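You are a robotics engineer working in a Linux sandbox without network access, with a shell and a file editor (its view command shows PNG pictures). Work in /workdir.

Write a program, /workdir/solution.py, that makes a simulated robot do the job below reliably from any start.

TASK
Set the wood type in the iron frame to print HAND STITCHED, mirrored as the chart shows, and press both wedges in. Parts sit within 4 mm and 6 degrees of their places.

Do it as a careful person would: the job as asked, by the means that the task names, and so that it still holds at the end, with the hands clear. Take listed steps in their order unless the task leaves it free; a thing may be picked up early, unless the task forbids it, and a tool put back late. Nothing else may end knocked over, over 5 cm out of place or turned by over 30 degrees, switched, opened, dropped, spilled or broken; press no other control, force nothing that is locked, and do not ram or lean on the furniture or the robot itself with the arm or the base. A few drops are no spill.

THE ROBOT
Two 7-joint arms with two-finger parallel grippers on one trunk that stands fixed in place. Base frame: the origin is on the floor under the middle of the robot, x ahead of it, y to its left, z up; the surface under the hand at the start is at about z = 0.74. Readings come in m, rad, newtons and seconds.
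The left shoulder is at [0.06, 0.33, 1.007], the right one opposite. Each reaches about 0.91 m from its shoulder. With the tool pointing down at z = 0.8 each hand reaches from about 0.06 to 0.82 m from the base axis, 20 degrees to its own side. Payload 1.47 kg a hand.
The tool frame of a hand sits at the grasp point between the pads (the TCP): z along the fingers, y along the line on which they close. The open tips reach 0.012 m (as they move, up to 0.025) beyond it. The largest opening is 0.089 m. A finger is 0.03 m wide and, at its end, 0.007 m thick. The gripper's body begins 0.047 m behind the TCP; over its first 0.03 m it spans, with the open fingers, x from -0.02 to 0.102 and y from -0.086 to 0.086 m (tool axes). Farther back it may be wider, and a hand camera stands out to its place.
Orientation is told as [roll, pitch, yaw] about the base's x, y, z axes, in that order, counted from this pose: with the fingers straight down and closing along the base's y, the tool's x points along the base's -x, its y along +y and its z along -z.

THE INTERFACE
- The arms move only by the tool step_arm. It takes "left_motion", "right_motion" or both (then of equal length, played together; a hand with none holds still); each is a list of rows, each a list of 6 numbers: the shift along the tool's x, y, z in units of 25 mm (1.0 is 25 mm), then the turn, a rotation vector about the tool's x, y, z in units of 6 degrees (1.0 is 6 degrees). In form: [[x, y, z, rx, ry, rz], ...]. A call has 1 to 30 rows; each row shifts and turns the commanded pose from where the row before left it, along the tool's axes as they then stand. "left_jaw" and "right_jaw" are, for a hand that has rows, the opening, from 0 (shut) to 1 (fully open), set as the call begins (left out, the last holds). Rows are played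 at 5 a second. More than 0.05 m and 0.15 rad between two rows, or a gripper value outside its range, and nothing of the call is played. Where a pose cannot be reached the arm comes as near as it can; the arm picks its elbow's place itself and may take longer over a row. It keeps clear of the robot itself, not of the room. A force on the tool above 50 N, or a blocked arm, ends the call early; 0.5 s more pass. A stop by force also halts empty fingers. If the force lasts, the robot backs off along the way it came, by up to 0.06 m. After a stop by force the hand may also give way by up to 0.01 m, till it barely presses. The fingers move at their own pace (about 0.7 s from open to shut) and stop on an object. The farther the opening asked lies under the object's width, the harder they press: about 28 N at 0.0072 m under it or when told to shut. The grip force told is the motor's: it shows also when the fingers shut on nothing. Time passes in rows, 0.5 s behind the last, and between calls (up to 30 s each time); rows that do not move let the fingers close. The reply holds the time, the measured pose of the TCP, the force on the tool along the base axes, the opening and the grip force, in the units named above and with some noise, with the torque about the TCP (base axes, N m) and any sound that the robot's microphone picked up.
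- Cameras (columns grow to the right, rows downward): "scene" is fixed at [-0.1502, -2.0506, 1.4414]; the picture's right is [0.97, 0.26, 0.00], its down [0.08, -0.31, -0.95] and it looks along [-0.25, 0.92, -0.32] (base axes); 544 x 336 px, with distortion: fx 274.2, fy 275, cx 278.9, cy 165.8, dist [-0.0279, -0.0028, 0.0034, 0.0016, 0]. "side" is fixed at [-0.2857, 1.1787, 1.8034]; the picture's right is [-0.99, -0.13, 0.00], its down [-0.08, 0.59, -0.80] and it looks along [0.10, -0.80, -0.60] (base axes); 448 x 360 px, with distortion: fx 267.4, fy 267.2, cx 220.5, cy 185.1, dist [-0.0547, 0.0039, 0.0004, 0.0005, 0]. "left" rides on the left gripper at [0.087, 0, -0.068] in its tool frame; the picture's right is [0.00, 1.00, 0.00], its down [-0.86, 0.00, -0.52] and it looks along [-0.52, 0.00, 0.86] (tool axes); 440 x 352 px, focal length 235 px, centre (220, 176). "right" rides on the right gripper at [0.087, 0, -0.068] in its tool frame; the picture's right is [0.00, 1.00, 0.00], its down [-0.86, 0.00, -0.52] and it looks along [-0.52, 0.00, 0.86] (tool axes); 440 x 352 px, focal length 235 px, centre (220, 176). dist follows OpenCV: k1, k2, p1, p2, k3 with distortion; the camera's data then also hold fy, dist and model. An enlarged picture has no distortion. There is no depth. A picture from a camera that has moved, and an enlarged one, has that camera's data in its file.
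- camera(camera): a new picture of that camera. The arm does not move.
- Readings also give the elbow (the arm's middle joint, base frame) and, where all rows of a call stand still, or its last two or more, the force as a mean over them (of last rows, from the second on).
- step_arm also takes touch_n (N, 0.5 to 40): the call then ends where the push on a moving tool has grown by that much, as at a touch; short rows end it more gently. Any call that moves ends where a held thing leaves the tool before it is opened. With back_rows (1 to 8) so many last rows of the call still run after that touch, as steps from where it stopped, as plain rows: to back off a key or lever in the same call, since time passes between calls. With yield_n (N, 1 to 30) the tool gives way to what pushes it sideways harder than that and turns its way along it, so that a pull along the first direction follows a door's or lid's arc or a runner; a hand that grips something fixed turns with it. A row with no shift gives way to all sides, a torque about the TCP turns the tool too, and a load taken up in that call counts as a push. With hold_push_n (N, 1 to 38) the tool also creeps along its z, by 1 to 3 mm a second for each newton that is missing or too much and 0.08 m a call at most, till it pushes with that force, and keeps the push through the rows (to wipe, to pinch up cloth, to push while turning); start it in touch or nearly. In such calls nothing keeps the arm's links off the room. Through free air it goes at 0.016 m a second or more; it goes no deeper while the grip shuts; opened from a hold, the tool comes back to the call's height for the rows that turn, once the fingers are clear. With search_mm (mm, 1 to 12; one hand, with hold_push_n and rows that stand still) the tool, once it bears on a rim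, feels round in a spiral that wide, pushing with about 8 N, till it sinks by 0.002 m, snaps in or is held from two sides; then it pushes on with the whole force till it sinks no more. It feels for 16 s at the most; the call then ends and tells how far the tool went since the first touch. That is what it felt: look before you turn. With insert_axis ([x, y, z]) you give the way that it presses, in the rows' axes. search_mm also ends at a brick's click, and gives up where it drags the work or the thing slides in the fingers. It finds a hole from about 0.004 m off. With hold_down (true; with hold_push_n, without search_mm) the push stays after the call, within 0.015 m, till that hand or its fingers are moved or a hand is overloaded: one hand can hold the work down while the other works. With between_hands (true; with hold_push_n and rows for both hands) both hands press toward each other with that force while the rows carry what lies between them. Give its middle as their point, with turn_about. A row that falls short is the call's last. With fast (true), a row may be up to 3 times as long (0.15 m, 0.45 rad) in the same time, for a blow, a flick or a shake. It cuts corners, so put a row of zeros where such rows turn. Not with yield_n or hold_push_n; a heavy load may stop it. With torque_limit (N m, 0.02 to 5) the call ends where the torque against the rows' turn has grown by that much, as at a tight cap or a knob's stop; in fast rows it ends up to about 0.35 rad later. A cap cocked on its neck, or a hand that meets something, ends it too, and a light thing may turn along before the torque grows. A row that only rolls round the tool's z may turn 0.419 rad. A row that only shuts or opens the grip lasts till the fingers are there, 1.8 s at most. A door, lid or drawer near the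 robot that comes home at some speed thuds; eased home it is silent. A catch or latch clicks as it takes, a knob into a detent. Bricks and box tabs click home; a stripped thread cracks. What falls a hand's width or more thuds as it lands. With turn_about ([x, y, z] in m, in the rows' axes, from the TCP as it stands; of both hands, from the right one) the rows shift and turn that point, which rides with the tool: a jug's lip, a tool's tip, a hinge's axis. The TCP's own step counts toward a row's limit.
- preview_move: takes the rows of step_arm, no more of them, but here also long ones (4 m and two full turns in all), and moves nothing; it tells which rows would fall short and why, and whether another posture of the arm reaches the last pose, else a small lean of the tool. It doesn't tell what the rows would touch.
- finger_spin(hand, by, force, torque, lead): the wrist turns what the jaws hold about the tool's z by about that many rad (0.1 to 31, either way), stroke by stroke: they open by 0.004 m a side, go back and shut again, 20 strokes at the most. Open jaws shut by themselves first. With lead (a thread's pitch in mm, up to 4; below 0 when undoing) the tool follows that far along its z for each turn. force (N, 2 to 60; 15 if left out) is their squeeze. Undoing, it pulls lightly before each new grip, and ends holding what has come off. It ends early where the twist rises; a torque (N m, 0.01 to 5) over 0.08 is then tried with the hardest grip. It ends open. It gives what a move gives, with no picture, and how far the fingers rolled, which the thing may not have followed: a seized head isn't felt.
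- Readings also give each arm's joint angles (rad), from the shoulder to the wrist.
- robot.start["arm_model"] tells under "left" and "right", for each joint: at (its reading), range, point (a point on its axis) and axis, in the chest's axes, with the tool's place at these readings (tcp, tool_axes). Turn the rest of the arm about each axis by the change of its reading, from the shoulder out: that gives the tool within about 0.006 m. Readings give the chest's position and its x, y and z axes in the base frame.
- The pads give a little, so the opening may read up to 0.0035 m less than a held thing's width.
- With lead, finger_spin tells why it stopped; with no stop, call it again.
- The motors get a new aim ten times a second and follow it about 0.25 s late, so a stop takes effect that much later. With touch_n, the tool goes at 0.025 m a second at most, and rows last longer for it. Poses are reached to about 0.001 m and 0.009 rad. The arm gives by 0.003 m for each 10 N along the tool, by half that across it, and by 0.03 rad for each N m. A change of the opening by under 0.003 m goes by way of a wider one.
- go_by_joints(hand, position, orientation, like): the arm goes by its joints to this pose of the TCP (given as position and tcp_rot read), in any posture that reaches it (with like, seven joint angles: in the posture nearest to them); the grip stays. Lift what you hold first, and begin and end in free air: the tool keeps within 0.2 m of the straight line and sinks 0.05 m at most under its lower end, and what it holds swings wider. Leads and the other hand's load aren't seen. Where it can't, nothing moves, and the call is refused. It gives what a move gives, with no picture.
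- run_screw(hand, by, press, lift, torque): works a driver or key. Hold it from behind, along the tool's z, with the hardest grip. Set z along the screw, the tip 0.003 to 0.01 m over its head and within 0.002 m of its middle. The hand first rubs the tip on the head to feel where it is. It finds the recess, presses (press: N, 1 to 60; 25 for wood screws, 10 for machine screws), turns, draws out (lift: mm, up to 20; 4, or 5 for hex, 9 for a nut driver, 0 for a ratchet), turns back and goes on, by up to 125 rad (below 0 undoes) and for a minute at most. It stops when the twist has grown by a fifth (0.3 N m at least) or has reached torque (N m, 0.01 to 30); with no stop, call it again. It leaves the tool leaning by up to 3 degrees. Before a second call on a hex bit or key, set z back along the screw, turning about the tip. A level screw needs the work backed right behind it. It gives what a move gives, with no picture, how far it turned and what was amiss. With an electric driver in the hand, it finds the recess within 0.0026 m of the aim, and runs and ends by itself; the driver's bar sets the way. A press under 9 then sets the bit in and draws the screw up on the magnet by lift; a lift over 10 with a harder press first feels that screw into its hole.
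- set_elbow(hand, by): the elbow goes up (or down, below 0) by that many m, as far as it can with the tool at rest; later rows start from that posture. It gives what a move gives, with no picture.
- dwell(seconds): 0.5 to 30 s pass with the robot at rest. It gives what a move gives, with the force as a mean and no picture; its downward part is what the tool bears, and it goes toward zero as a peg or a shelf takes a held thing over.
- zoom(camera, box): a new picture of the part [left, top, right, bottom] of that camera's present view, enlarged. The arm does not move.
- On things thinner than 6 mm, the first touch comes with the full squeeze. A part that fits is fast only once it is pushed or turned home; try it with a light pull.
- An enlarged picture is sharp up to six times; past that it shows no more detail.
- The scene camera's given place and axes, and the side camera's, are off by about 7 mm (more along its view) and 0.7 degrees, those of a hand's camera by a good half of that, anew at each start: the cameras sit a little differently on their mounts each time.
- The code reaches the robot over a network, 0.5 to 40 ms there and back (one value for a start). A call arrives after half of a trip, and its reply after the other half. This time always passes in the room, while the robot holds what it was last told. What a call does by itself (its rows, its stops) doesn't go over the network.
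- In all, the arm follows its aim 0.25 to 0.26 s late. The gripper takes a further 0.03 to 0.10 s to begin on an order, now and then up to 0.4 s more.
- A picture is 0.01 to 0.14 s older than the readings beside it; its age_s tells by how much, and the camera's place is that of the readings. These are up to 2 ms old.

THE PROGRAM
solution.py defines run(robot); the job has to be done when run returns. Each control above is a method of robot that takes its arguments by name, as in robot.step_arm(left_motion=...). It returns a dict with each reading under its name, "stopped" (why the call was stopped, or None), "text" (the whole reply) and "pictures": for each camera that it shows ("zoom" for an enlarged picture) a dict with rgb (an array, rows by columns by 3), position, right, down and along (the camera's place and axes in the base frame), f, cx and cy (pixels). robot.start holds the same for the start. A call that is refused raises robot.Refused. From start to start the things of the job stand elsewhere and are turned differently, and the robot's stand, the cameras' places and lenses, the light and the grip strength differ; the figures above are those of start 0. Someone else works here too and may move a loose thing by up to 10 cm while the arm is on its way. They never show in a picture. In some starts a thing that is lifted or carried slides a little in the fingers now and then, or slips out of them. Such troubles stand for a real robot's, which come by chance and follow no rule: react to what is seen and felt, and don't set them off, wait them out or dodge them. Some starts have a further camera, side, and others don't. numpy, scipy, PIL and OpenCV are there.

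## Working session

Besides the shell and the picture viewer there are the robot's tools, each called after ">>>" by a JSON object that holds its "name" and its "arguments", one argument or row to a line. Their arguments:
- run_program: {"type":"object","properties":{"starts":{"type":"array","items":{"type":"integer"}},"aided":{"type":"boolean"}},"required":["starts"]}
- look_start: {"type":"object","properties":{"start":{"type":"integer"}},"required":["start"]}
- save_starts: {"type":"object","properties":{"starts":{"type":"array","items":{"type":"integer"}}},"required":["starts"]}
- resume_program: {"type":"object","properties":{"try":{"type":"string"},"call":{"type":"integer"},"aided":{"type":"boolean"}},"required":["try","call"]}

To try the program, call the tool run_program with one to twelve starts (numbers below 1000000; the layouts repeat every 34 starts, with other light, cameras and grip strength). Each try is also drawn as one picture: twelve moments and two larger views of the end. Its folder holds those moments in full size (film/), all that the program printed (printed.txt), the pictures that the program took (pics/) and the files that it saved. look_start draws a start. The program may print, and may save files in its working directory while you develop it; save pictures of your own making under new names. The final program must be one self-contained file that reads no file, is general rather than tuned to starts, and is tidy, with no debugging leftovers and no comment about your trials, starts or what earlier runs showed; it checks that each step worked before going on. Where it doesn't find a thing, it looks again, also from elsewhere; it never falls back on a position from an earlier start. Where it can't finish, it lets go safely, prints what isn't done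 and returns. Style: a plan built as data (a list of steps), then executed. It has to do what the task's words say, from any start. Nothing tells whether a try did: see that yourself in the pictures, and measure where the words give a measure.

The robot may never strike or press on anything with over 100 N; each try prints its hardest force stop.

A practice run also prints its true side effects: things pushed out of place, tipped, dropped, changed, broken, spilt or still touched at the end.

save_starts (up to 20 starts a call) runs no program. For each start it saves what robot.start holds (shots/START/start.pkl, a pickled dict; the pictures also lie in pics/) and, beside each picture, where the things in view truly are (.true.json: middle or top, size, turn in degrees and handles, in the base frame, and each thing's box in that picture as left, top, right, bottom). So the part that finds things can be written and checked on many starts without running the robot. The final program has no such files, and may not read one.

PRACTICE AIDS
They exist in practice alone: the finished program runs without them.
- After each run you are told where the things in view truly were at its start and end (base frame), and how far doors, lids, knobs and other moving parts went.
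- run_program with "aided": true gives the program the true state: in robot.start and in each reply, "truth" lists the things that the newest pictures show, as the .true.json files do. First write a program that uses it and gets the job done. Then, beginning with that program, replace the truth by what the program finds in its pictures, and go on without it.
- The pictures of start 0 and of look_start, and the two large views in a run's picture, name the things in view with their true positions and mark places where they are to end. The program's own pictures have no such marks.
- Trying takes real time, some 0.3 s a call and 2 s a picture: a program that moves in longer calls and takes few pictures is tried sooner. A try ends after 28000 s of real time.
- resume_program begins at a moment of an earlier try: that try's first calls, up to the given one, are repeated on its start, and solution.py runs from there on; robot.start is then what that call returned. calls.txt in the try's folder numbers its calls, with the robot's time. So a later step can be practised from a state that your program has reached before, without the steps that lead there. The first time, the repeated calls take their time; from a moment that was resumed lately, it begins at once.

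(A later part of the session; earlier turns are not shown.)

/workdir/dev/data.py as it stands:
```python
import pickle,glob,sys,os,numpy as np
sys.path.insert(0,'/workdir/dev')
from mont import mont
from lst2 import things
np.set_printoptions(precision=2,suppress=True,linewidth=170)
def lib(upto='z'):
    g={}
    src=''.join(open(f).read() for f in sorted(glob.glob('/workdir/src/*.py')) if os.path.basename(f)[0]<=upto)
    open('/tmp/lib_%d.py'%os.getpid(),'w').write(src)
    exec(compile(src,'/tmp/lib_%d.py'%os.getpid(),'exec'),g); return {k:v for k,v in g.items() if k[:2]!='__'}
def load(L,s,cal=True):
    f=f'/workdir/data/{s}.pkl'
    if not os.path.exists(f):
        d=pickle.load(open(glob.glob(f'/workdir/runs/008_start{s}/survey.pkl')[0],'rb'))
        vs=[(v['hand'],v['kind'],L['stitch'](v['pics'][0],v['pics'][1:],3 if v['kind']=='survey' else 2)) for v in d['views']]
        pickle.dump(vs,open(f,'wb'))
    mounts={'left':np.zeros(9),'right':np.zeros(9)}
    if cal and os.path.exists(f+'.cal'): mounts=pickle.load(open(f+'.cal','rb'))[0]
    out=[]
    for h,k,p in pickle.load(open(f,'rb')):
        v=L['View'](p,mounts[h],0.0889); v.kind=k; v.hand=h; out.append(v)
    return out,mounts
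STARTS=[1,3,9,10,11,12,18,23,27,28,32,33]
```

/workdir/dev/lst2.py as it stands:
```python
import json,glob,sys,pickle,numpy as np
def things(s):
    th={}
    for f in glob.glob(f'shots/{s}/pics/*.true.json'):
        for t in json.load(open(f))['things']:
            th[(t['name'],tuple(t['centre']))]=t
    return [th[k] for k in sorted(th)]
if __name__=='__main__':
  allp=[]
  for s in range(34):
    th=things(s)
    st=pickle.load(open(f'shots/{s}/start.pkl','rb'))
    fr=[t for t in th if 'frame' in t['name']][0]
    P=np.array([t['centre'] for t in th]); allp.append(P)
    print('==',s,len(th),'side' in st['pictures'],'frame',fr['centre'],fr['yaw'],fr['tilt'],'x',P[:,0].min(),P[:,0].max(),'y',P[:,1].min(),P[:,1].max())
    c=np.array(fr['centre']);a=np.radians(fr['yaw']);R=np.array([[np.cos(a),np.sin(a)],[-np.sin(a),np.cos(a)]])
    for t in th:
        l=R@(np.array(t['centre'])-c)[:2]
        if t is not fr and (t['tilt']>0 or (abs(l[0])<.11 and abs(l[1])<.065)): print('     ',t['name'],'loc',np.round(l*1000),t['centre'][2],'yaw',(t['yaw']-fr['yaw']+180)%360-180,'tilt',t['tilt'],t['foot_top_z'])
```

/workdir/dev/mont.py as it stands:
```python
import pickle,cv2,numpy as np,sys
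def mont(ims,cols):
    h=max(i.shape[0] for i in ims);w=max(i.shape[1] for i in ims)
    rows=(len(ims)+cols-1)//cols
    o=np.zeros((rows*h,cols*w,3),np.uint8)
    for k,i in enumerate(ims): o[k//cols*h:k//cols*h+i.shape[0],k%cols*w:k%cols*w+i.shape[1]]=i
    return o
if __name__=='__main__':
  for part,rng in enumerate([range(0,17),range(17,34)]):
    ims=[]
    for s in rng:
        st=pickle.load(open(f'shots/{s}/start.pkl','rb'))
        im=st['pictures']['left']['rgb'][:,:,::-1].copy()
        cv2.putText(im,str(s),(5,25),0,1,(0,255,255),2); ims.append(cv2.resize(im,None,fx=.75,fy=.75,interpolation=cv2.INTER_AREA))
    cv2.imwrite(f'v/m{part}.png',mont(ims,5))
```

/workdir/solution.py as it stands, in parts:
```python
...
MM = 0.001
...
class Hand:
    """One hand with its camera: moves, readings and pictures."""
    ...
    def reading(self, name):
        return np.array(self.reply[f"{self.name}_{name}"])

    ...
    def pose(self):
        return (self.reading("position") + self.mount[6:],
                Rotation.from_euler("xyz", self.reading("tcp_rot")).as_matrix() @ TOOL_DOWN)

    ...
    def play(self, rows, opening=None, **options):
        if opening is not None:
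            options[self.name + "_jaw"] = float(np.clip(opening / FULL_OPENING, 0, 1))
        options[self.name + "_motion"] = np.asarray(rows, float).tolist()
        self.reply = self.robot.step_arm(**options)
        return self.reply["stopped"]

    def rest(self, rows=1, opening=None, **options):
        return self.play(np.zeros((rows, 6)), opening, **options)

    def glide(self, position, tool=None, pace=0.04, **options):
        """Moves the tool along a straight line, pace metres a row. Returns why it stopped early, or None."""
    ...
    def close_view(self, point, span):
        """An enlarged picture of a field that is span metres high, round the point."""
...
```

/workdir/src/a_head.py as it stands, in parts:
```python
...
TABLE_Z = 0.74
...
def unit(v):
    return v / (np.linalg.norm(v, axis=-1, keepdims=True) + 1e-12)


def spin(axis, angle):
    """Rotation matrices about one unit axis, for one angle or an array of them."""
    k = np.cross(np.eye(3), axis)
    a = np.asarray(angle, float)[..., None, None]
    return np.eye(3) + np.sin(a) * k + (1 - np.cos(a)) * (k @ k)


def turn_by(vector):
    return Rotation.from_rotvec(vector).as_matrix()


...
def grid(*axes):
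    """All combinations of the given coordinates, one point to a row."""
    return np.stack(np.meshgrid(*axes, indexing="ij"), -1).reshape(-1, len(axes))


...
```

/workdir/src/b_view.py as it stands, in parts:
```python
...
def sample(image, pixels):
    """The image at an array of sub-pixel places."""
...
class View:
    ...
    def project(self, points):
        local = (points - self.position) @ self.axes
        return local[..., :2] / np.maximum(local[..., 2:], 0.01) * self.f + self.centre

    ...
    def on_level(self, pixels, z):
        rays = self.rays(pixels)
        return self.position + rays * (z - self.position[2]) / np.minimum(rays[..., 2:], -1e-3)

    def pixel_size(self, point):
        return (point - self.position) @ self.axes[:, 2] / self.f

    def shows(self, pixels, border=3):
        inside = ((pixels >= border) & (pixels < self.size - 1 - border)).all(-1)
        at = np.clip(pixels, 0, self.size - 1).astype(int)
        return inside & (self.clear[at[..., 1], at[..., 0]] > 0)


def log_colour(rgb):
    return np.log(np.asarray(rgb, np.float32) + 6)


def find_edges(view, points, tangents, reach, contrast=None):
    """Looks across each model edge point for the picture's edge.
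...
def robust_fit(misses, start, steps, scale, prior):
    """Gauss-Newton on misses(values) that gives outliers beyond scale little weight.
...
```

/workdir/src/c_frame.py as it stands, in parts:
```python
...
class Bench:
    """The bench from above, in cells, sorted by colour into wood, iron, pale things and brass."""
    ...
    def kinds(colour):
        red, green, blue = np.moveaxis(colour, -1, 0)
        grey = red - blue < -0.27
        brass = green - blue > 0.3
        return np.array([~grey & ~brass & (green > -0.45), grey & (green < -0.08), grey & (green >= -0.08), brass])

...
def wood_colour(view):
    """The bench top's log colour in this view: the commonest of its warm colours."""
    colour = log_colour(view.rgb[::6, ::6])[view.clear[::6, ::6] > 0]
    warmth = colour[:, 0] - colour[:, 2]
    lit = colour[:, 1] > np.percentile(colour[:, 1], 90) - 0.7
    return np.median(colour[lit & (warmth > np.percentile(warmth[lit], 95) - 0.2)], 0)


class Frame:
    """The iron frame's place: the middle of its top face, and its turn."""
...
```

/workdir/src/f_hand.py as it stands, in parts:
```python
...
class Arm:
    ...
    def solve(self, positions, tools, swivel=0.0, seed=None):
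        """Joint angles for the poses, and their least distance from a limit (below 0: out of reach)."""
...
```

```bash
cd /workdir && grep -n -A3 "zoom" runs/009_start7/calls.txt | awk -F'[ :-]+' '{print $2,$3,$5}' | sed -n '70,150p' | tr '\n' ';'
```

```text
88 56.3 zoom;89 58.2 step_arm;90 59.1 step_arm;91 60.0 step_arm;  ;96 65.6 zoom;97 66.7 step_arm;98 68.3 go_by_joints;99 69.0 step_arm;  ;104 75.0 zoom;105 76.6 go_by_joints;106 77.3 step_arm;107 78.4 step_arm;  ;109 79.3 zoom;110 82.2 step_arm;111 83.2 step_arm;112 84.1 step_arm;  ;117 89.5 zoom;118 90.6 step_arm;119 94.2 go_by_joints;120 94.9 step_arm;  ;127 104.7 zoom;128 108.7 go_by_joints;129 109.4 step_arm;130 110.5 step_arm;  ;132 111.4 zoom;133 114.0 step_arm;134 115.0 step_arm;135 115.9 step_arm;  ;140 121.2 zoom;141 122.3 step_arm;142 124.5 go_by_joints;143 125.2 step_arm;  ;150 135.1 zoom;151 138.6 go_by_joints;152 139.3 step_arm;153 140.5 step_arm;  ;155 141.4 zoom;156 143.0 step_arm;157 143.9 step_arm;158 144.9 step_arm;  ;163 150.6 zoom;164 151.7 step_arm;165 155.2 go_by_joints;166 155.9 step_arm;  ;173 164.2 zoom;174 165.5 go_by_joints;175 166.2 step_arm;176 167.3 step_arm;  ;178 168.3 zoom;179 171.1 step_arm;180 172.0 step_arm;181 172.9 step_arm;  ;186 178.3 zoom;187 179.4 step_arm;188 182.4 go_by_joints;189 183.9 step_arm;  ;196 193.0 zoom;197 194.6 go_by_joints;198 195.3 step_arm;199 196.4 step_arm;  ;201 197.3 zoom;202 199.4 step_arm;203 200.4 step_arm;204 201.7 step_arm;  ;206 202.8 zoom;
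```

```bash
cd /workdir && cat > dev/p3.py <<'E'
import pickle
def run(robot):
    np.set_printoptions(precision=2,suppress=True,linewidth=170)
    log=open('log.txt','w')
    def P(*a): print(*a,file=log,flush=True)
    st=pickle.load(open('/workdir/shots/7/start.pkl','rb'))
    for k in ('arm_model','pictures'):
        if not robot.start.get(k) or k=='pictures': robot.start[k]=st[k]
    h=Hand(robot,'left'); h.mount[:]=np.array([-3.92,-0.85,-4.19,-5.34,-7.68,2.44,-0.24,-0.73,0.77])*MM
    h.rest(); p0,R=h.pose; n=0
    def extra(): return [l for l in h.reply['text'].split('\n') if not l.startswith(('left_','right_','chest','time','left joints'))]
    def tr(): return [(t['centre'],t['tilt'],t['yaw'],t['foot_top_z']) for t in robot.camera(camera='left').get('truth',[]) if 'letter d' in t['name'] and abs(t['centre'][0]-.629)<.01]
    for dx,mode in ((1.5,'s'),(-2.5,'s'),(1,'s'),(-2,'s'),(1.5,'o'),(-2.5,'o')):
        p=p0+X*dx*MM; h.glide(p,R); t0=h.reply['time']
        s=h.glide(p-.02*Z,R,pace=.002,touch_n=2); P(dx,mode,'down',(h.pose[0]-p0)*1e3,h.reading('ft_torque'))
        if mode=='s':
            s=h.rest(2,hold_push_n=5,search_mm=3); P('  search',(h.pose[0]-p0)*1e3,h.reading('wrist_force'),h.reply['time']-t0,s,extra(),[k for k in h.reply if k not in robot.start])
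        else:
            for d in (-1,2,-3,4,-5):
                h.play([[0,d*MM/.025/3,0,0,0,0]]*3+[[0]*6],hold_push_n=2); P('  wiggle',(h.pose[0]-p0)*1e3,h.reading('wrist_force'),h.reply['time']-t0,extra())
                if h.pose[0][2]<p0[2]-.011: break
        P('  ',tr()); h.glide(h.pose[0]*[1,1,0]+p0[2]*Z,R)
        v=h.close_view(h.pose[0]-.026*Z,.06); n+=1; cv2.imwrite(f'{n}.png',v.rgb[:,:,::-1])
    h.glide(p0-X*.5*MM,R); h.glide(h.pose[0]-.02*Z,R,pace=.002,touch_n=2); P((h.pose[0]-p0)*1e3)
    for i in range(3): h.rest(4,hold_push_n=5+5*i); P((h.pose[0]-p0)*1e3,extra(),tr())
E
cat src/*.py dev/p3.py > solution.py; python -c "import solution"
```

```text
(no output)
```

>>> {"name": "resume_program", "arguments": {
  "try": "009_start7",
  "call": 155,
  "aided": true
}}

```text
start 7: the program ran to its end; ended at 212 s after 49 calls; force stops 0; side effects: ty d1 is still touched; picture: runs/011_start7/film.png
truly, at the start (base frame, m): iron type frame middle [0.605, 0.03, 0.748], turned -90.0 degrees; letter h block middle [0.43, 0.124, 0.752], turned 179.0 degrees; letter a block middle [0.695, 0.087, 0.752], turned -28.0 degrees; letter n block middle [0.711, -0.053, 0.752], turned 95.0 degrees; letter d block middle [0.684, 0.39, 0.768], turned 159.0 degrees; sprig block middle [0.683, -0.274, 0.768], turned -110.0 degrees; letter s block middle [0.462, -0.228, 0.768], turned -46.0 degrees; letter t block middle [0.545, -0.089, 0.752], turned 8.0 degrees; letter i block middle [0.54, 0.138, 0.752], turned -34.0 degrees; letter t block middle [0.463, -0.422, 0.752], turned 89.0 degrees; letter c block middle [0.486, 0.076, 0.752], turned -92.0 degrees; letter h block middle [0.435, -0.035, 0.752], turned -132.0 degrees; letter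 e block middle [0.705, 0.454, 0.752], turned 153.0 degrees; letter d block middle [0.48, 0.008, 0.752], turned -132.0 degrees; brass wedge middle [0.527, 0.04, 0.757], turned -143.0 degrees; brass wedge middle [0.631, -0.279, 0.773], turned 61.0 degrees
truly, at the end (base frame, m): iron type frame middle [0.603, 0.03, 0.748], turned -90.0 degrees; letter h block middle [0.627, -0.037, 0.759], turned -90.0 degrees; letter a block middle [0.627, -0.017, 0.759], turned -90.0 degrees; letter n block middle [0.627, 0.003, 0.759], turned -91.0 degrees; letter d block middle [0.631, 0.025, 0.768], turned -90.0 degrees; sprig block middle [0.683, -0.274, 0.768], turned -110.0 degrees; letter s block middle [0.462, -0.228, 0.768], turned -46.0 degrees; letter t block middle [0.545, -0.089, 0.752], turned 8.0 degrees; letter i block middle [0.54, 0.138, 0.752], turned -34.0 degrees; letter t block middle [0.463, -0.422, 0.752], turned 89.0 degrees; letter c block middle [0.486, 0.076, 0.752], turned -92.0 degrees; letter h block middle [0.435, -0.035, 0.752], turned -132.0 degrees; letter e block middle [0.705, 0.454, 0.752], turned 153.0 degrees; letter d block middle [0.48, 0.008, 0.752], turned -132.0 degrees; brass wedge middle [0.527, 0.04, 0.757], turned -143.0 degrees; brass wedge middle [0.631, -0.279, 0.773], turned 61.0 degrees
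```

```bash
cd /workdir && cut -c1-420 runs/011_start7/log.txt
```

```text
1.5 s down [ 2.   0.1 -6.4] [ 0.02  0.02 -0.03]
  search [ -0.4  -1.3 -16.5] [-0.6  0.1  1. ] 6.599999999999994 stopped in row 2 (left hand): it sank and bears again, or is held from two sides; the commanded pose is now the measured one ['the left tool went since the first touch: [-0.0032, -0.0012, -0.01]', 'stopped in row 2 (left hand): it sank and bears again, or is held from two sides; the commanded pose is now the measured one'] ['left_mean force', 'right_mean
   [([0.629, 0.025, 0.759], 0, -90.0, [0.747, 0.77])]
-2.5 s down [-1.9  1.1 -6.5] [-0.02  0.    0.02]
  search [  0.    0.3 -16.1] [-0.1 -0.8  0.8] 8.5 stopped in row 2 (left hand): it sank and bears again, or is held from two sides; the commanded pose is now the measured one ['the left tool went since the first touch: [0.001, -0.0006, 0.0002]', 'stopped in row 2 (left hand): it sank and bears again, or is held from two sides; the commanded pose is now the measured one'] ['left_mean force', 'right_mean force', "left 
   [([0.629, 0.027, 0.759], 1, -89.0, [0.747, 0.771])]
1 s down [ 0.   0.2 -7.4] [-0.03 -0.02  0.  ]
  search [ -0.3   0.2 -16.5] [0.  1.5 0.8] 4.399999999999977 stopped in row 2 (left hand): it sank and bears again, or is held from two sides; the commanded pose is now the measured one ['the left tool went since the first touch: [-0.0004, 0.0002, -0.0091]', 'stopped in row 2 (left hand): it sank and bears again, or is held from two sides; the commanded pose is now the measured one'] ['left_mean force', 'right_mean f
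   [([0.629, 0.027, 0.759], 1, -90.0, [0.747, 0.771])]
-2 s down [-1.2  0.5 -7.8] [-0.02 -0.1   0.01]
  search [ -2.4   4.9 -16.3] [-0.7 -1.1  4.1] 20.30000000000001 None ['the left tool went since the first touch: [-0.0012, 0.0046, 0.0001]'] ['left_mean force', 'right_mean force', "left joints allow a turn about the tool's z of", 'the left tool went since the first touch']
   [([0.627, 0.031, 0.759], 1, -91.0, [0.747, 0.771])]
1.5 o down [ 1.7 -0.1 -6.4] [-0.01  0.    0.02]
  wiggle [ 1.2  0.  -6.4] [ 0.7 -0.2  3. ] 3.0 []
  wiggle [ 2.5 -0.6 -6.6] [-1.1  0.5  3. ] 4.299999999999983 []
  wiggle [ 0.6  0.3 -6.4] [1.1 0.1 2.7] 5.599999999999994 []
  wiggle [ 3.7  0.  -6.5] [-0.6 -1.5  1.6] 6.900000000000006 []
  wiggle [-2.2  0.1 -8.3] [0.4 0.7 0.1] 8.199999999999989 []
   [([0.627, 0.026, 0.767], 1, -90.0, [0.755, 0.779])]
-2.5 o down [ -2.9   0.3 -16.4] [ 0.02  0.01 -0.03]
  wiggle [ -3.    0.2 -16.5] [1.5 0.1 2.1] 4.0 []
   [([0.627, 0.027, 0.759], 0, -90.0, [0.747, 0.77])]
[-0.3 -0.3 -6.6]
[ 0.7 -0.9 -6.6] [] [([0.63, 0.026, 0.769], 0, -90.0, [0.757, 0.78])]
[ 0.8 -1.  -6.7] [] [([0.631, 0.025, 0.769], 0, -90.0, [0.757, 0.78])]
[ 1.1 -1.3 -7.1] [] [([0.631, 0.025, 0.768], 1, -90.0, [0.756, 0.78])]
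```

```bash
cd /workdir
cat > src/d_part.py <<'E'
# ---------------------------------------------------------------- parts

BOX_CORNERS = grid([-1, 1], [-1, 1], [-1, 1])
# For each of a box's twelve edges: its direction, and the outward normals of the two faces that meet in it.
BOX_EDGES = np.array([[np.eye(3)[a], u * np.eye(3)[a - 2], v * np.eye(3)[a - 1]]
                      for a in range(3) for u in (-1, 1) for v in (-1, 1)])


class Box:
    """A box in the room: its middle, its axes and its half sizes."""

    def __init__(self, position, axes, half):
        self.position = np.array(position, float)
        self.axes = np.array(axes, float)
        self.half = np.array(half, float)

    def to_base(self, local):
        return np.asarray(local) @ self.axes.T + self.position

    def to_local(self, points):
        return (points - self.position) @ self.axes

    def corners(self, margin=0.0):
        return self.to_base(BOX_CORNERS * (self.half + margin))

    def distance(self, points):
        """How far the points lie outside the box (below 0: inside)."""
        return (np.abs(self.to_local(points)) - self.half).max(-1)

    def hides(self, eye, points, margin=0.0):
        """Which of the points the box hides from the eye."""
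        origin = self.to_local(eye)
        rays = self.to_local(points) - origin + 1e-12
        a, b = (-self.half - margin - origin) / rays, (self.half + margin - origin) / rays
        enter, leave = np.minimum(a, b).max(-1), np.maximum(a, b).min(-1)
        return (enter < leave) & (enter < 1) & (leave > 0)


class Block(Box):
    """A piece of type. Once it is read, z leaves the black face and -y the face with the red mark."""

    name = None
    sure = False
    support = 0.0

    def edges(self, view):
        """Points on the edges that the view sees, as shares of the half sizes, and their directions."""
        eye = self.to_local(view.position)
        middles = (BOX_EDGES[:, 1] + BOX_EDGES[:, 2]) * self.half
        facing = np.einsum("efc,ec->ef", BOX_EDGES[:, 1:], unit(eye - middles)).max(1)
        points, tangents = [], []
        for along, one, other in BOX_EDGES[facing > 0.08]:
            run = np.linspace(-0.8, 0.8, int(along @ self.half / 0.002) + 2)
            points.append(one + other + run[:, None] * along)
            tangents.append(np.tile(along, (len(run), 1)))
        return np.concatenate(points), np.concatenate(tangents)


def fit_part(part, views, reaches, others=(), spread=(0.01,) * 3 + (0.3,) * 3, stretch=0.0):
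    """Moves the part onto the edges in the views, and notes the share of its edge points that then agree.

    spread is how far it may shift along and turn about its own axes, stretch how far its size may change.
    """
    def misses(values):
        axes = part.axes @ turn_by(values[3:6])
        position = part.to_base(values[:3])
        return np.concatenate([((view.project(points * (part.half + values[6:]) @ axes.T + position) - found)
                                * normals).sum(1) * view.pixel_size(position)
                               for view, points, found, normals in marks])

    views = [view for view in views if view.shows(view.project(part.position))]
    near = [box for box in others if box.distance(part.position) < 0.06]
    prior = np.zeros(9), np.concatenate([spread, [stretch] * 3]) + 1e-7
    part.support = 0.0
    for reach in reaches:
        marks, tried = [], 0
        for view in views:
            points, tangents = part.edges(view)
            places = part.to_base(points * part.half)
            shown = view.shows(view.project(places))
            for box in near:
                shown &= ~box.hides(view.position, places, -MM)
            found, normals, strength = find_edges(view, places, tangents @ part.axes.T, reach)
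            good = shown & (strength > 0.022)
            marks.append((view, points[good], found[good], normals[good]))
            tried += shown.sum()
        if sum(len(mark[1]) for mark in marks) < 12:
            part.support = 0.0
            break
        values, left = robust_fit(misses, np.zeros(9), 6, reach / 2.5, prior)
        part.position, part.axes = part.to_base(values[:3]), part.axes @ turn_by(values[3:6])
        part.half = part.half + values[6:]
        part.support = (np.abs(left) < 0.4 * MM).sum() / tried
    return part


E
cat > src/e_find.py <<'E'
# ---------------------------------------------------------------- finding the type

PART_LEVEL = 0.762
# One rotation for each way that a box's three axes can lie, in steps of about four degrees.
RODRIGUES = grid(*[np.linspace(-0.42, 0.42, 25)] * 3)
RODRIGUES = RODRIGUES[np.abs(RODRIGUES).sum(1) < 1.03]
BOX_TURNS = Rotation.from_quat(np.c_[RODRIGUES, np.ones(len(RODRIGUES))]).as_matrix().astype(np.float32)


class Lines:
    """The short straight edges in a view that have wood on one side and that no known thing explains."""

    def __init__(self, view):
        self.view = view
        tone = (np.sqrt(view.rgb[..., 0], dtype=np.float32) * 15.9).astype(np.uint8)
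        found = cv2.createLineSegmentDetector(quant=1.2).detect(tone)[0]
        self.ends = np.zeros((0, 2, 2)) if found is None else found.reshape(-1, 2, 2).astype(float)
        self.marks = self.ends[:, :1] + np.diff(self.ends, axis=1) * np.linspace(0.1, 0.9, 5)[:, None]
        rays = view.rays(self.ends)
        self.normals = unit(np.cross(rays[:, 0], rays[:, 1]))
        self.places = view.on_level(self.marks, PART_LEVEL)
        run = self.ends[:, 1] - self.ends[:, 0]
        self.lengths = np.linalg.norm(run, axis=1) * view.pixel_size(self.places[:, 2])
        across = unit(run)[:, None, ::-1] * [2.5, -2.5]
        sides = np.array([log_colour(sample(view.rgb, self.marks + s * across).mean(1)) for s in (-1, 1)])
        self.live = ((self.lengths > 4.5 * MM) & (self.lengths < 66 * MM) & view.shows(self.marks).all(1)
                     & (np.linalg.norm(sides[0] - sides[1], axis=1) > 0.08)
                     & Bench.kinds(sides - wood_colour(view))[0].any(0))

    def distances(self, point):
        """How near the point each line passes, as the view sees them."""
        return np.linalg.norm(self.marks - self.view.project(point), axis=2).min(1) * self.view.pixel_size(point)

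    def explain(self, corners):
        """Drops the lines within the outline of these corners."""
        outline = cv2.convexHull(self.view.project(corners).astype(np.float32))
        for i in np.flatnonzero(self.live):
            self.live[i] = any(cv2.pointPolygonTest(outline, tuple(p), False) < 0 for p in self.marks[i, ::2])


def likely_turns(normals, weights, count):
    """The box orientations whose axes explain most of the lines, given as normals of their planes."""
    misses = np.abs(BOX_TURNS.transpose(2, 0, 1) @ normals.T.astype(np.float32))
    votes = np.sqrt(np.maximum(1 - (misses / 0.06) ** 2, 0) @ weights).sum(0)
    turns = []
    for _ in range(count):
        turn = BOX_TURNS[votes.argmax()].astype(float)
        votes[np.abs(BOX_TURNS.transpose(0, 2, 1) @ turn).max(2).min(1) > 0.98] = 0
        for scale in (0.04, 0.025, 0.02):
            axes = turn.T[np.abs(normals @ turn).argmin(1)]
            miss, slopes = (axes * normals).sum(1), np.cross(axes, normals)
            weighted = slopes.T * weights / (1 + (miss / scale) ** 2) ** 2
            turn = turn_by(-np.linalg.solve(weighted @ slopes + 1e-4 * np.eye(3), weighted @ miss)) @ turn
        turns.append(turn)
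    return turns


def likely_boxes(line_sets, point, axes):
    """For each shape of block, the place near the point where most lines lie on its edges, with its vote."""
    reach = 60
    plane = grid(*[np.arange(-reach, reach + 1) * MM] * 2).astype(np.float32)
    votes = np.zeros((12, 2 * reach + 1, 2 * reach + 1), np.float32)
    for lines in line_sets:
        near = lines.live & (lines.distances(point) < 45 * MM)
        eye = (lines.view.position - point) @ axes
        normals, lengths = lines.normals[near] @ axes, lines.lengths[near]
        for a in range(3):
            mine = np.abs(normals[:, a]) < 0.015 + 0.3 * MM / lengths
            middles = (lines.places[near][mine, 2] - point) @ axes
            flat = normals[mine][:, [a - 2, a - 1]].astype(np.float32)
            gaps = plane @ flat.T - (normals[mine] * eye).sum(1) + normals[mine, a] * middles[:, a]
            layer = np.minimum(np.maximum(1 - (gaps / (1.3 * MM)) ** 2, 0) @ lengths[mine], 0.026)
            for e in range(4 * a, 4 * a + 4):
                if (BOX_EDGES[e, 1:] @ eye).max() > 0.012:
                    votes[e] += layer.reshape(votes.shape[1:])
    found = []
    for long_axis, width in itertools.product(range(3), (6, 8, 10, 29)):
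        half = np.where(np.arange(3) == long_axis, width, 12)
        span = np.minimum(half + 8, reach - half)
        total = 0
        for a in range(3):
            layer = 0
            for e in range(4 * a, 4 * a + 4):
                at = reach + ((BOX_EDGES[e, 1] + BOX_EDGES[e, 2]) * half).astype(int)
                layer = layer + votes[(e, *(slice(at[k] - span[k], at[k] + span[k] + 1) for k in (a - 2, a - 1)))]
            total = total + np.expand_dims(layer.T if a == 1 else layer, a)
        offset = np.array(np.unravel_index(total.argmax(), total.shape)) - span
        block = Block(point + axes @ offset * MM, axes, half * MM)
        if -3 * MM < block.corners()[:, 2].min() - TABLE_Z < 0.045:
            found.append((total.max(), block))
    return found


def block_near(line_sets, point, others):
    """The block that fits the views best near the point, or None."""
    line_sets = [lines for lines in line_sets if lines.view.shows(lines.view.project(point))]
    if len(line_sets) < 2:
        return None
    normals = np.concatenate([lines.normals[lines.live] for lines in line_sets])
    weights = np.concatenate([(np.minimum(lines.lengths, 0.024) * np.exp(-(lines.distances(point) / 0.017) ** 4))
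                              [lines.live] for lines in line_sets])
    keep = weights > MM
    guesses = [guess for axes in likely_turns(normals[keep], weights[keep], 3)
               for guess in likely_boxes(line_sets, point, axes)]
    guesses.sort(key=lambda guess: -guess[0])
    views = [lines.view for lines in line_sets]
    blocks = [fit_part(block, views, (1.5 * MM, MM), others, stretch=MM) for _, block in guesses[:4]]
    return max(blocks, key=lambda block: block.support, default=None)


def find_blocks(views, others, wanted):
    """The blocks in the views. others are known boxes; wanted tells which points may belong to a new block."""
    line_sets = [Lines(view) for view in views]
    for lines in line_sets:
        lines.live &= wanted(lines.places[:, 2])
    blocks = []
    cells = grid(Bench.XS, Bench.YS, [PART_LEVEL])
    barred = np.zeros(len(cells), bool)
    for _ in range(60):
        places = np.concatenate([lines.places[lines.live] for lines in line_sets])
        weights = np.concatenate([np.minimum(lines.lengths[lines.live], 0.024) for lines in line_sets])
        density = np.histogram2d(*places[..., :2].reshape(-1, 2).T, weights=np.repeat(weights, 5) / 5,
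                                 bins=[np.append(s, s[-1] + Bench.CELL) for s in (Bench.XS, Bench.YS)])[0]
        density = cv2.GaussianBlur(density, (0, 0), 4).ravel() * 100 * ~barred
        if density.max() < 0.04:
            break
        point = cells[density.argmax()]
        block = block_near(line_sets, point, others + blocks)
        DEBUG.append((point, density.max(), block))
        if block and block.support > 0.6 and all(b.distance(block.position) > 3 * MM for b in blocks):
            blocks.append(block)
            for lines in line_sets:
                lines.explain(block.corners(1.5 * MM))
        barred |= np.linalg.norm(cells - point, axis=1) < 0.012
    return blocks
DEBUG=[]

E
cat > dev/t_find.py <<'E'
import sys,time; sys.path.insert(0,'dev')
from data import *
L=lib(); globals().update(L)
for s in [int(a) for a in sys.argv[1:]] or STARTS:
    vs,mounts=load(L,s); t=time.time(); DEBUG.clear()
    fr=Frame(*pickle.load(open(f'data/{s}.pkl.cal','rb'))[1])
    sv=[v for v in vs if v.kind=='survey']
    bl=find_blocks(sv,[],lambda p:np.ones(len(p),bool))
    T=[x for x in things(s) if 'block' in x['name']]
    print('==',s,'%.1f s'%(time.time()-t),len(bl),'tries',len(DEBUG))
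    for x in T:
        d=[np.linalg.norm(b.position-x['centre']) for b in bl]; b=bl[int(np.argmin(d))]
        if min(d)>.002 or len(sys.argv)==2: print('  ',x['name'],x['centre'],x['tilt'],'d %.1f'%(min(d)*1e3),b.half*2e3,'%.2f'%b.support)
    for p,de,b in DEBUG:
        if b and min(np.linalg.norm(b.position-x['centre']) for x in T)>.003 and b.support>.5: print('   extra',p*1e3,'%.2f'%de,b.position*1e3,b.half*2e3,'%.2f'%b.support,b in bl)
    pickle.dump([(b.position,b.axes,b.half) for b in bl],open(f'data/{s}.blocks','wb'))
E
OMP_NUM_THREADS=1 python dev/t_find.py 11
```

```text
== 11 5.8 s 17 tries 60
   letter a block [0.764, 0.365, 0.752] 0 d 0.5 [20.25 23.86 23.08] 0.81
   letter c block [0.652, 0.081, 0.769] 0 d 0.5 [18.16 24.   22.87] 0.91
   letter d block [0.58, 0.0, 0.769] 0 d 0.7 [23.98 18.92 23.04] 0.86
   letter d block [0.628, 0.211, 0.768] 0 d 0.6 [18.71 23.82 22.6 ] 0.79
   letter e block [0.471, 0.153, 0.748] 90 d 0.8 [23.18 24.14 15.32] 0.74
   letter h block [0.619, 0.3, 0.768] 0 d 0.6 [20.88 23.78 22.65] 0.86
   letter h block [0.623, -0.041, 0.769] 0 d 0.7 [21.12 24.08 22.86] 0.92
   letter i block [0.526, 0.089, 0.746] 90 d 1.0 [23.24 24.03 10.83] 0.73
   letter n block [0.628, 0.027, 0.764] 33 d 0.8 [24.12 19.75 22.89] 0.94
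   letter s block [0.527, 0.147, 0.752] 0 d 0.7 [23.64 16.83 23.01] 0.70
   letter t block [0.511, 0.058, 0.752] 0 d 0.5 [23.9  17.4  22.93] 0.75
   letter t block [0.666, -0.099, 0.752] 0 d 0.7 [17.4  23.86 22.56] 0.92
   sprig block [0.726, 0.041, 0.752] 0 d 18.0 [23.36 24.06 16.96] 0.64
   extra [ 710.  -332.5  762. ] 0.37 [ 706.4  -326.    768.31] [23.77 21.58 22.61] 0.78 True
   extra [522.5 227.5 762. ] 0.35 [520.78 234.97 768.24] [23.64 22.37 22.94] 0.96 True
   extra [ 707.5 -182.5  762. ] 0.29 [ 709.24 -186.12  767.96] [23.72 14.76 22.9 ] 0.89 True
   extra [737.5  40.  762. ] 0.26 [742.84  43.94 758.5 ] [24.39 20.95 22.84] 0.52 False
   extra [725.   37.5 762. ] 0.25 [726.36  43.99 753.52] [57.73 22.93 26.46] 0.52 False
   extra [750.  40. 762.] 0.23 [743.71  41.05 755.07] [23.36 24.06 16.96] 0.64 True
   extra [700.   32.5 762. ] 0.17 [707.16  40.26 752.11] [19.72 23.83 22.75] 0.76 True
   extra [560.   32.5 762. ] 0.12 [558.97  38.78 766.26] [11.58 22.91 24.03] 0.55 False
   extra [722.5  60.  762. ] 0.08 [709.95  40.33 752.19] [25.38 23.89 22.5 ] 0.78 False
   extra [710.   57.5 762. ] 0.08 [709.83  40.33 752.17] [25.17 23.91 22.47] 0.78 False
   extra [ 585.  -267.5  762. ] 0.08 [ 586.26 -254.58  767.6 ] [22.83 22.02 16.88] 0.56 False
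   extra [547.5  35.  762. ] 0.07 [557.81  38.74 766.36] [13.72 22.77 23.65] 0.52 False
   extra [705.  45. 762.] 0.07 [708.58  39.99 752.8 ] [23.42 23.78 21.75] 0.64 False
```

```bash
cd /workdir && cat >> dev/data.py <<'E'
import cv2
def crops(views,part,r=0.035,n=6,px=240,lines=None,draw=True):
    got=[]
    for i,v in enumerate(views):
        p=v.project(part.position)
        if v.shows(p,10):
            rr=r/v.pixel_size(part.position); k=px/2/rr
            im=cv2.warpAffine(v.rgb,np.array([[k,0,px/2-k*p[0]],[0,k,px/2-k*p[1]]]),(px,px),flags=cv2.INTER_CUBIC)[:,:,::-1].copy()
            if lines:
                for e in lines[i].ends[lines[i].live]: cv2.line(im,*[tuple(((q-p)*k+px/2).astype(int).tolist()) for q in e],(255,255,0),1)
            if draw:
                pts,_=part.edges(v)
                for q in v.project(part.to_base(pts*part.half)): cv2.circle(im,tuple(np.round((q-p)*k+px/2).astype(int).tolist()),1,(0,255,0),-1)
            got.append((rr,im))
    got.sort(key=lambda g:-g[0]); g=[x[1] for x in got[:n]]
    return g+[np.zeros((px,px,3),np.uint8)]*(n-len(g))
E
OMP_NUM_THREADS=1 python - <<'E'
import sys,time; sys.path.insert(0,'dev')
from data import *
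L=lib(); globals().update(L)
vs,m=load(L,11); sv=[v for v in vs if v.kind=='survey']
ls=[Lines(v) for v in sv]
T=[x for x in things(11) if 'sprig' in x['name']][0]
b=Block(T['centre'],spin(Z,np.radians(T['yaw'])),[.029,.012,.0115])
ims=crops(sv,b,.045,4,400,ls,False)
fit_part(b,sv,[.0015,.001],stretch=.001); print(b.position,b.half*2e3,b.support)
ims+=crops(sv,b,.045,4,400)
cv2.imwrite('v/a.png',mont(ims,4))
p=np.array([.725,.0375,.762]); l2=[l for l in ls if l.view.shows(l.view.project(p))]
for v,g in likely_boxes(l2,p,b.axes): print('%.3f'%v,g.position*1e3,g.half*2e3)
E
```

```text
[0.73 0.04 0.75] [58.21 23.95 22.51] 0.9518072289156626
0.241 [715.89  41.27 751.01] [12. 24. 24.]
0.241 [717.89  41.33 751.01] [16. 24. 24.]
0.332 [706.92  40.02 752.01] [20. 24. 24.]
0.445 [726.91  40.58 751.01] [58. 24. 24.]
0.249 [743.74  47.05 751.02] [24. 12. 24.]
0.238 [709.03  36.07 752.  ] [24. 16. 24.]
0.272 [708.98  38.07 752.  ] [24. 20. 24.]
0.254 [743.4   59.05 751.05] [24. 58. 24.]
0.318 [708.92  40.06 759.01] [24. 24. 12.]
0.348 [743.91  41.05 755.01] [24. 24. 16.]
0.335 [743.88  42.05 753.01] [24. 24. 20.]
```

View /workdir/v/a.png

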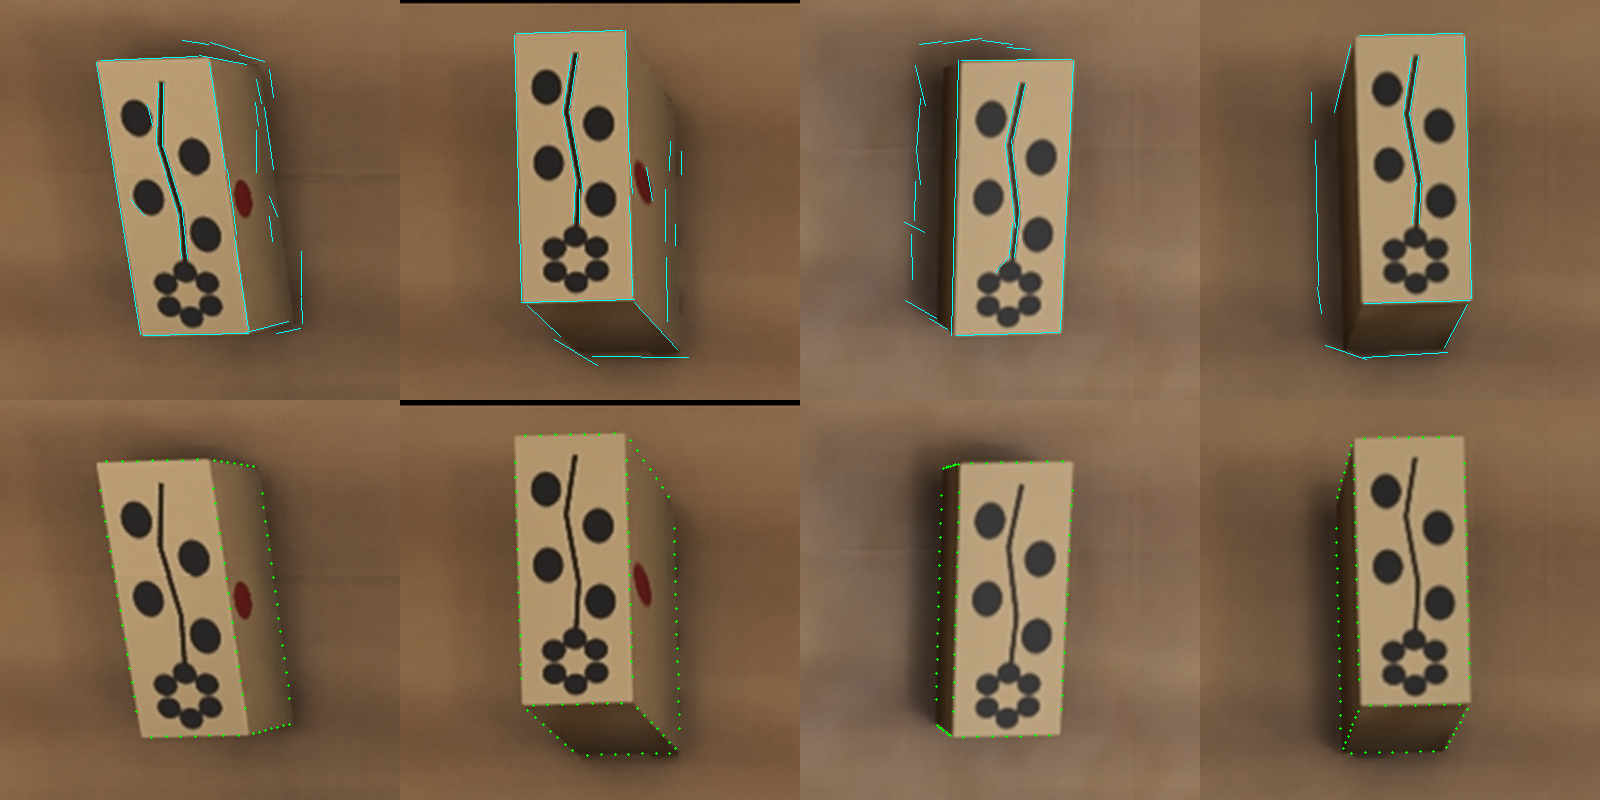

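```bash
cd /workdir && python - <<'E'
import re
s=open('src/e_find.py').read()
s=s.replace('''        across = unit(run)[:, None, ::-1] * [2.5, -2.5]
        sides = np.array([log_colour(sample(view.rgb, self.marks + s * across).mean(1)) for s in (-1, 1)])
        self.live = ((self.lengths > 4.5 * MM) & (self.lengths < 66 * MM) & view.shows(self.marks).all(1)
                     & (np.linalg.norm(sides[0] - sides[1], axis=1) > 0.08)
                     & Bench.kinds(sides - wood_colour(view))[0].any(0))
''','''        across = unit(run)[:, None, ::-1] * [1, -1]
        sides = np.array([log_colour(sample(view.rgb, self.marks + s * across).mean(1)) for s in (-4, -2, 2, 4)])
        step, ramp = np.linalg.norm([sides[1] - sides[2], sides[0] - sides[3]], axis=2)
        self.live = ((self.lengths > 4.5 * MM) & (self.lengths < 66 * MM) & view.shows(self.marks).all(1)
                     & (step > 0.08) & (step > 0.66 * ramp) & Bench.kinds(sides[1:3] - wood_colour(view))[0].any(0))
''')
s=s.replace('''    turns = []
    for _ in range(count):
        turn = BOX_TURNS[votes.argmax()].astype(float)
''','''    level = BOX_TURNS[:, 2, 2] > 0.9999
    turns = [BOX_TURNS[(votes * level).argmax()].astype(float)]
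    for _ in range(count):
        turn = BOX_TURNS[votes.argmax()].astype(float)
''')
s=s.replace("* np.exp(-(lines.distances(point) / 0.017) ** 4))","/ (1 + (lines.distances(point) / 0.018) ** 4))")
s=s.replace("keep = weights > MM","keep = weights > 0.7 * MM")
s=s.replace("return max(blocks, key=lambda block: block.support, default=None)","return max(blocks, key=lambda block: block.support * block.half.sum() ** 0.3, default=None)")
open('src/e_find.py','w').write(s)
E
export OMP_NUM_THREADS=1; (python dev/t_find.py 1 3 9 10 11 12 > /tmp/o1 & python dev/t_find.py 18 23 27 28 32 33 > /tmp/o2; wait); cat /tmp/o1 /tmp/o2 | grep -v False | cut -c1-120
```

```text
== 1 5.5 s 16 tries 60
   letter c block [0.726, -0.006, 0.749] 90 d 3.8 [22.41 23.94 11.8 ] 0.74
   extra [ 755. -310.  762.] 0.31 [ 752.48 -301.97  768.37] [23.69 15.17 22.81] 0.77 True
   extra [ 747.5 -162.5  762. ] 0.31 [ 747.27 -165.18  768.33] [23.69 14.76 23.05] 0.94 True
   extra [567.5 232.5 762. ] 0.20 [570.82 235.63 764.83] [24.05 19.44 23.33] 0.83 True
   extra [725.  -5. 762.] 0.14 [726.16  -5.75 752.81] [22.41 23.94 11.8 ] 0.74 True
== 3 5.0 s 17 tries 60
   extra [465. 145. 762.] 0.41 [466.21 147.89 768.05] [23.7 22.5 22.8] 0.95 True
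   extra [ 615.  -292.5  762. ] 0.24 [ 620.06 -286.79  768.26] [23.88 14.7  22.72] 0.86 True
   extra [ 625. -430.  762.] 0.19 [ 622.79 -425.71  781.13] [22.31 20.28 25.87] 0.74 True
   extra [ 820.  -122.5  762. ] 0.14 [ 814.06 -118.81  786.9 ] [23.86 21.85 57.83] 0.63 True
== 9 5.5 s 17 tries 60
   letter h block [0.511, 0.457, 0.752] 0 d 9.8 [23.81 16.97 23.1 ] 0.63
   extra [550.  222.5 762. ] 0.34 [548.67 228.93 767.88] [23.78 22.32 22.86] 0.98 True
   extra [ 652.5 -362.5  762. ] 0.29 [ 654.77 -355.96  768.35] [23.8  21.43 22.72] 0.90 True
   extra [510. 455. 762.] 0.29 [507.18 455.68 760.96] [23.81 16.97 23.1 ] 0.63 True
   extra [ 677.5 -217.5  762. ] 0.26 [ 678.33 -218.04  768.27] [23.7  14.67 22.8 ] 0.93 True
   extra [495. -20. 762.] 0.19 [488.52 -23.2  751.63] [23.58 23.47 12.53] 0.60 True
== 10 5.7 s 16 tries 60
   letter n block [0.805, -0.147, 0.768] 0 d 15.0 [21.33 22.58 23.98] 0.89
   sprig block [0.741, -0.006, 0.752] 0 d 18.2 [23.61 24.07 12.5 ] 0.62
   extra [ 757.5 -132.5  762. ] 0.29 [ 760.81 -127.11  768.35] [23.76 14.84 22.79] 0.98 True
   extra [ 762.5 -267.5  762. ] 0.28 [ 762.05 -266.98  767.98] [23.86 21.48 22.9 ] 0.98 True
   extra [ 802.5 -150.   762. ] 0.20 [ 800.8  -144.96  782.22] [21.33 22.58 23.98] 0.89 True
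   extra [570.  242.5 762. ] 0.17 [571.42 244.77 769.16] [23.75 22.56 22.27] 0.97 True
   extra [727.5  22.5 762. ] 0.13 [732.33   9.17 757.01] [23.61 24.07 12.5 ] 0.62 True
== 11 5.5 s 18 tries 60
   letter h block [0.623, -0.041, 0.769] 0 d 2.9 [15.09 24.05 22.96] 0.70
   extra [522.5 227.5 762. ] 0.34 [520.78 234.97 768.24] [23.64 22.37 22.95] 0.96 True
   extra [ 710.  -332.5  762. ] 0.33 [ 706.38 -324.76  768.1 ] [23.86 18.8  22.99] 0.72 True
   extra [ 710.  -182.5  762. ] 0.29 [ 709.25 -186.12  767.95] [23.74 14.75 22.91] 0.87 True
   extra [572.5  32.5 762. ] 0.07 [558.94  18.71 766.49] [11.62 24.36 20.69] 0.67 True
   extra [ 577.5 -250.   762. ] 0.05 [ 583.41 -262.65  768.13] [22.97 23.74 13.69] 0.65 True
== 12 5.9 s 16 tries 60
   extra [520.  182.5 762. ] 0.42 [520.21 185.59 768.25] [23.66 22.42 22.66] 0.91 True
   extra [ 707.5 -372.5  762. ] 0.28 [ 704.9  -367.86  770.95] [23.84 21.75 17.68] 0.85 True
   extra [ 700.  -227.5  762. ] 0.28 [ 700.53 -227.79  768.49] [23.62 14.82 22.64] 0.96 True
== 18 5.1 s 16 tries 60
   extra [ 637.5 -327.5  762. ] 0.29 [ 639.82 -322.03  768.5 ] [23.75 21.61 22.62] 0.92 True
   extra [472.5 230.  762. ] 0.27 [470.34 235.73 771.45] [23.69 22.32 16.9 ] 0.85 True
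   extra [ 640. -180.  762.] 0.26 [ 643.14 -182.04  768.71] [23.7  14.82 22.54] 0.93 True
== 23 4.6 s 16 tries 60
   extra [ 715.  -267.5  762. ] 0.27 [ 716.32 -264.23  768.38] [23.72 14.72 22.82] 0.91 True
   extra [565. 190. 762.] 0.27 [568.45 194.36 768.46] [23.79 22.49 22.71] 0.95 True
   extra [ 730. -405.  762.] 0.18 [ 724.83 -403.84  767.74] [24.01 21.71 22.86] 0.99 True
== 27 5.0 s 18 tries 60
   extra [530.  137.5 762. ] 0.55 [532.68 135.85 768.34] [23.76 22.52 22.6 ] 0.83 True
   extra [ 677.5 -277.5  762. ] 0.26 [ 679.73 -274.53  768.24] [23.66 14.76 22.75] 0.87 True
   extra [ 582.5 -155.   762. ] 0.19 [ 584.16 -142.53  752.17] [23.93 25.05 22.7 ] 0.66 True
   extra [ 680.  -417.5  762. ] 0.15 [ 679.69 -411.2   767.63] [23.84 14.99 22.93] 0.84 True
   extra [ 672.5 -427.5  762. ] 0.08 [ 677.33 -409.06  784.48] [20.71 24.68 21.97] 0.65 True
== 28 6.0 s 16 tries 60
   extra [522.5 230.  762. ] 0.35 [520.54 235.01 771.02] [23.86 22.43 17.68] 0.82 True
   extra [ 687.5 -317.5  762. ] 0.33 [ 684.67 -311.37  768.36] [23.69 21.59 22.76] 0.93 True
   extra [ 685.  -167.5  762. ] 0.26 [ 685.62 -171.39  768.4 ] [23.69 14.78 22.75] 0.96 True
== 32 5.1 s 16 tries 60
   extra [ 755.  -157.5  762. ] 0.22 [ 758.88 -157.59  768.01] [23.61 14.74 22.97] 0.88 True
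   extra [ 765.  -302.5  762. ] 0.21 [ 764.54 -297.35  768.1 ] [23.83 21.65 22.71] 0.97 True
   extra [567.5 230.  762. ] 0.20 [570.05 235.03 771.32] [23.86 22.39 16.22] 0.90 True
== 33 5.0 s 16 tries 60
   letter c block [0.772, 0.056, 0.752] 0 d 2.3 [15.42 23.9  22.33] 0.69
   extra [500.  302.5 762. ] 0.38 [502.1  302.37 768.23] [23.82 22.3  22.88] 0.94 True
   extra [ 677.5 -267.5  762. ] 0.33 [ 679.29 -264.51  768.08] [23.72 21.42 22.81] 0.96 True
   extra [ 675.  -132.5  762. ] 0.32 [ 679.21 -124.69  767.32] [23.61 14.74 24.76] 0.83 True
```

```bash
cd /workdir && OMP_NUM_THREADS=1 python - <<'E'
import sys,time; sys.path.insert(0,'dev')
from data import *
L=lib(); globals().update(L)
ims=[]
for s in (1,3,10,27,33,23):
    vs,m=load(L,s); sv=[v for v in vs if v.kind=='survey']
    cells=grid(np.arange(.22,1.1,.0025),Bench.YS,[.745]).reshape(-1,len(Bench.YS),3)
    acc=np.zeros(cells.shape);n=np.zeros(cells.shape[:2]+(1,))
    for v in sv:
        p=v.project(cells); sh=v.shows(p)[...,None]; acc+=sh*(log_colour(sample(v.rgb,p))-wood_colour(v)); n+=sh
    ims.append(((np.exp(acc/np.maximum(n,1))*[140,105,70]).clip(0,255)*(n>0)).astype(np.uint8)[::-1,::-1,::-1])
cv2.imwrite('v/a.png',mont(ims,3))
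vs,m=load(L,3); cv2.imwrite('v/b.png',mont([cv2.resize(v.rgb[:,:,::-1],None,fx=.33,fy=.33,interpolation=cv2.INTER_AREA) for v in vs if v.kind=='survey' and v.position[0]>.7],4))
E
```

```text
(no output)
```

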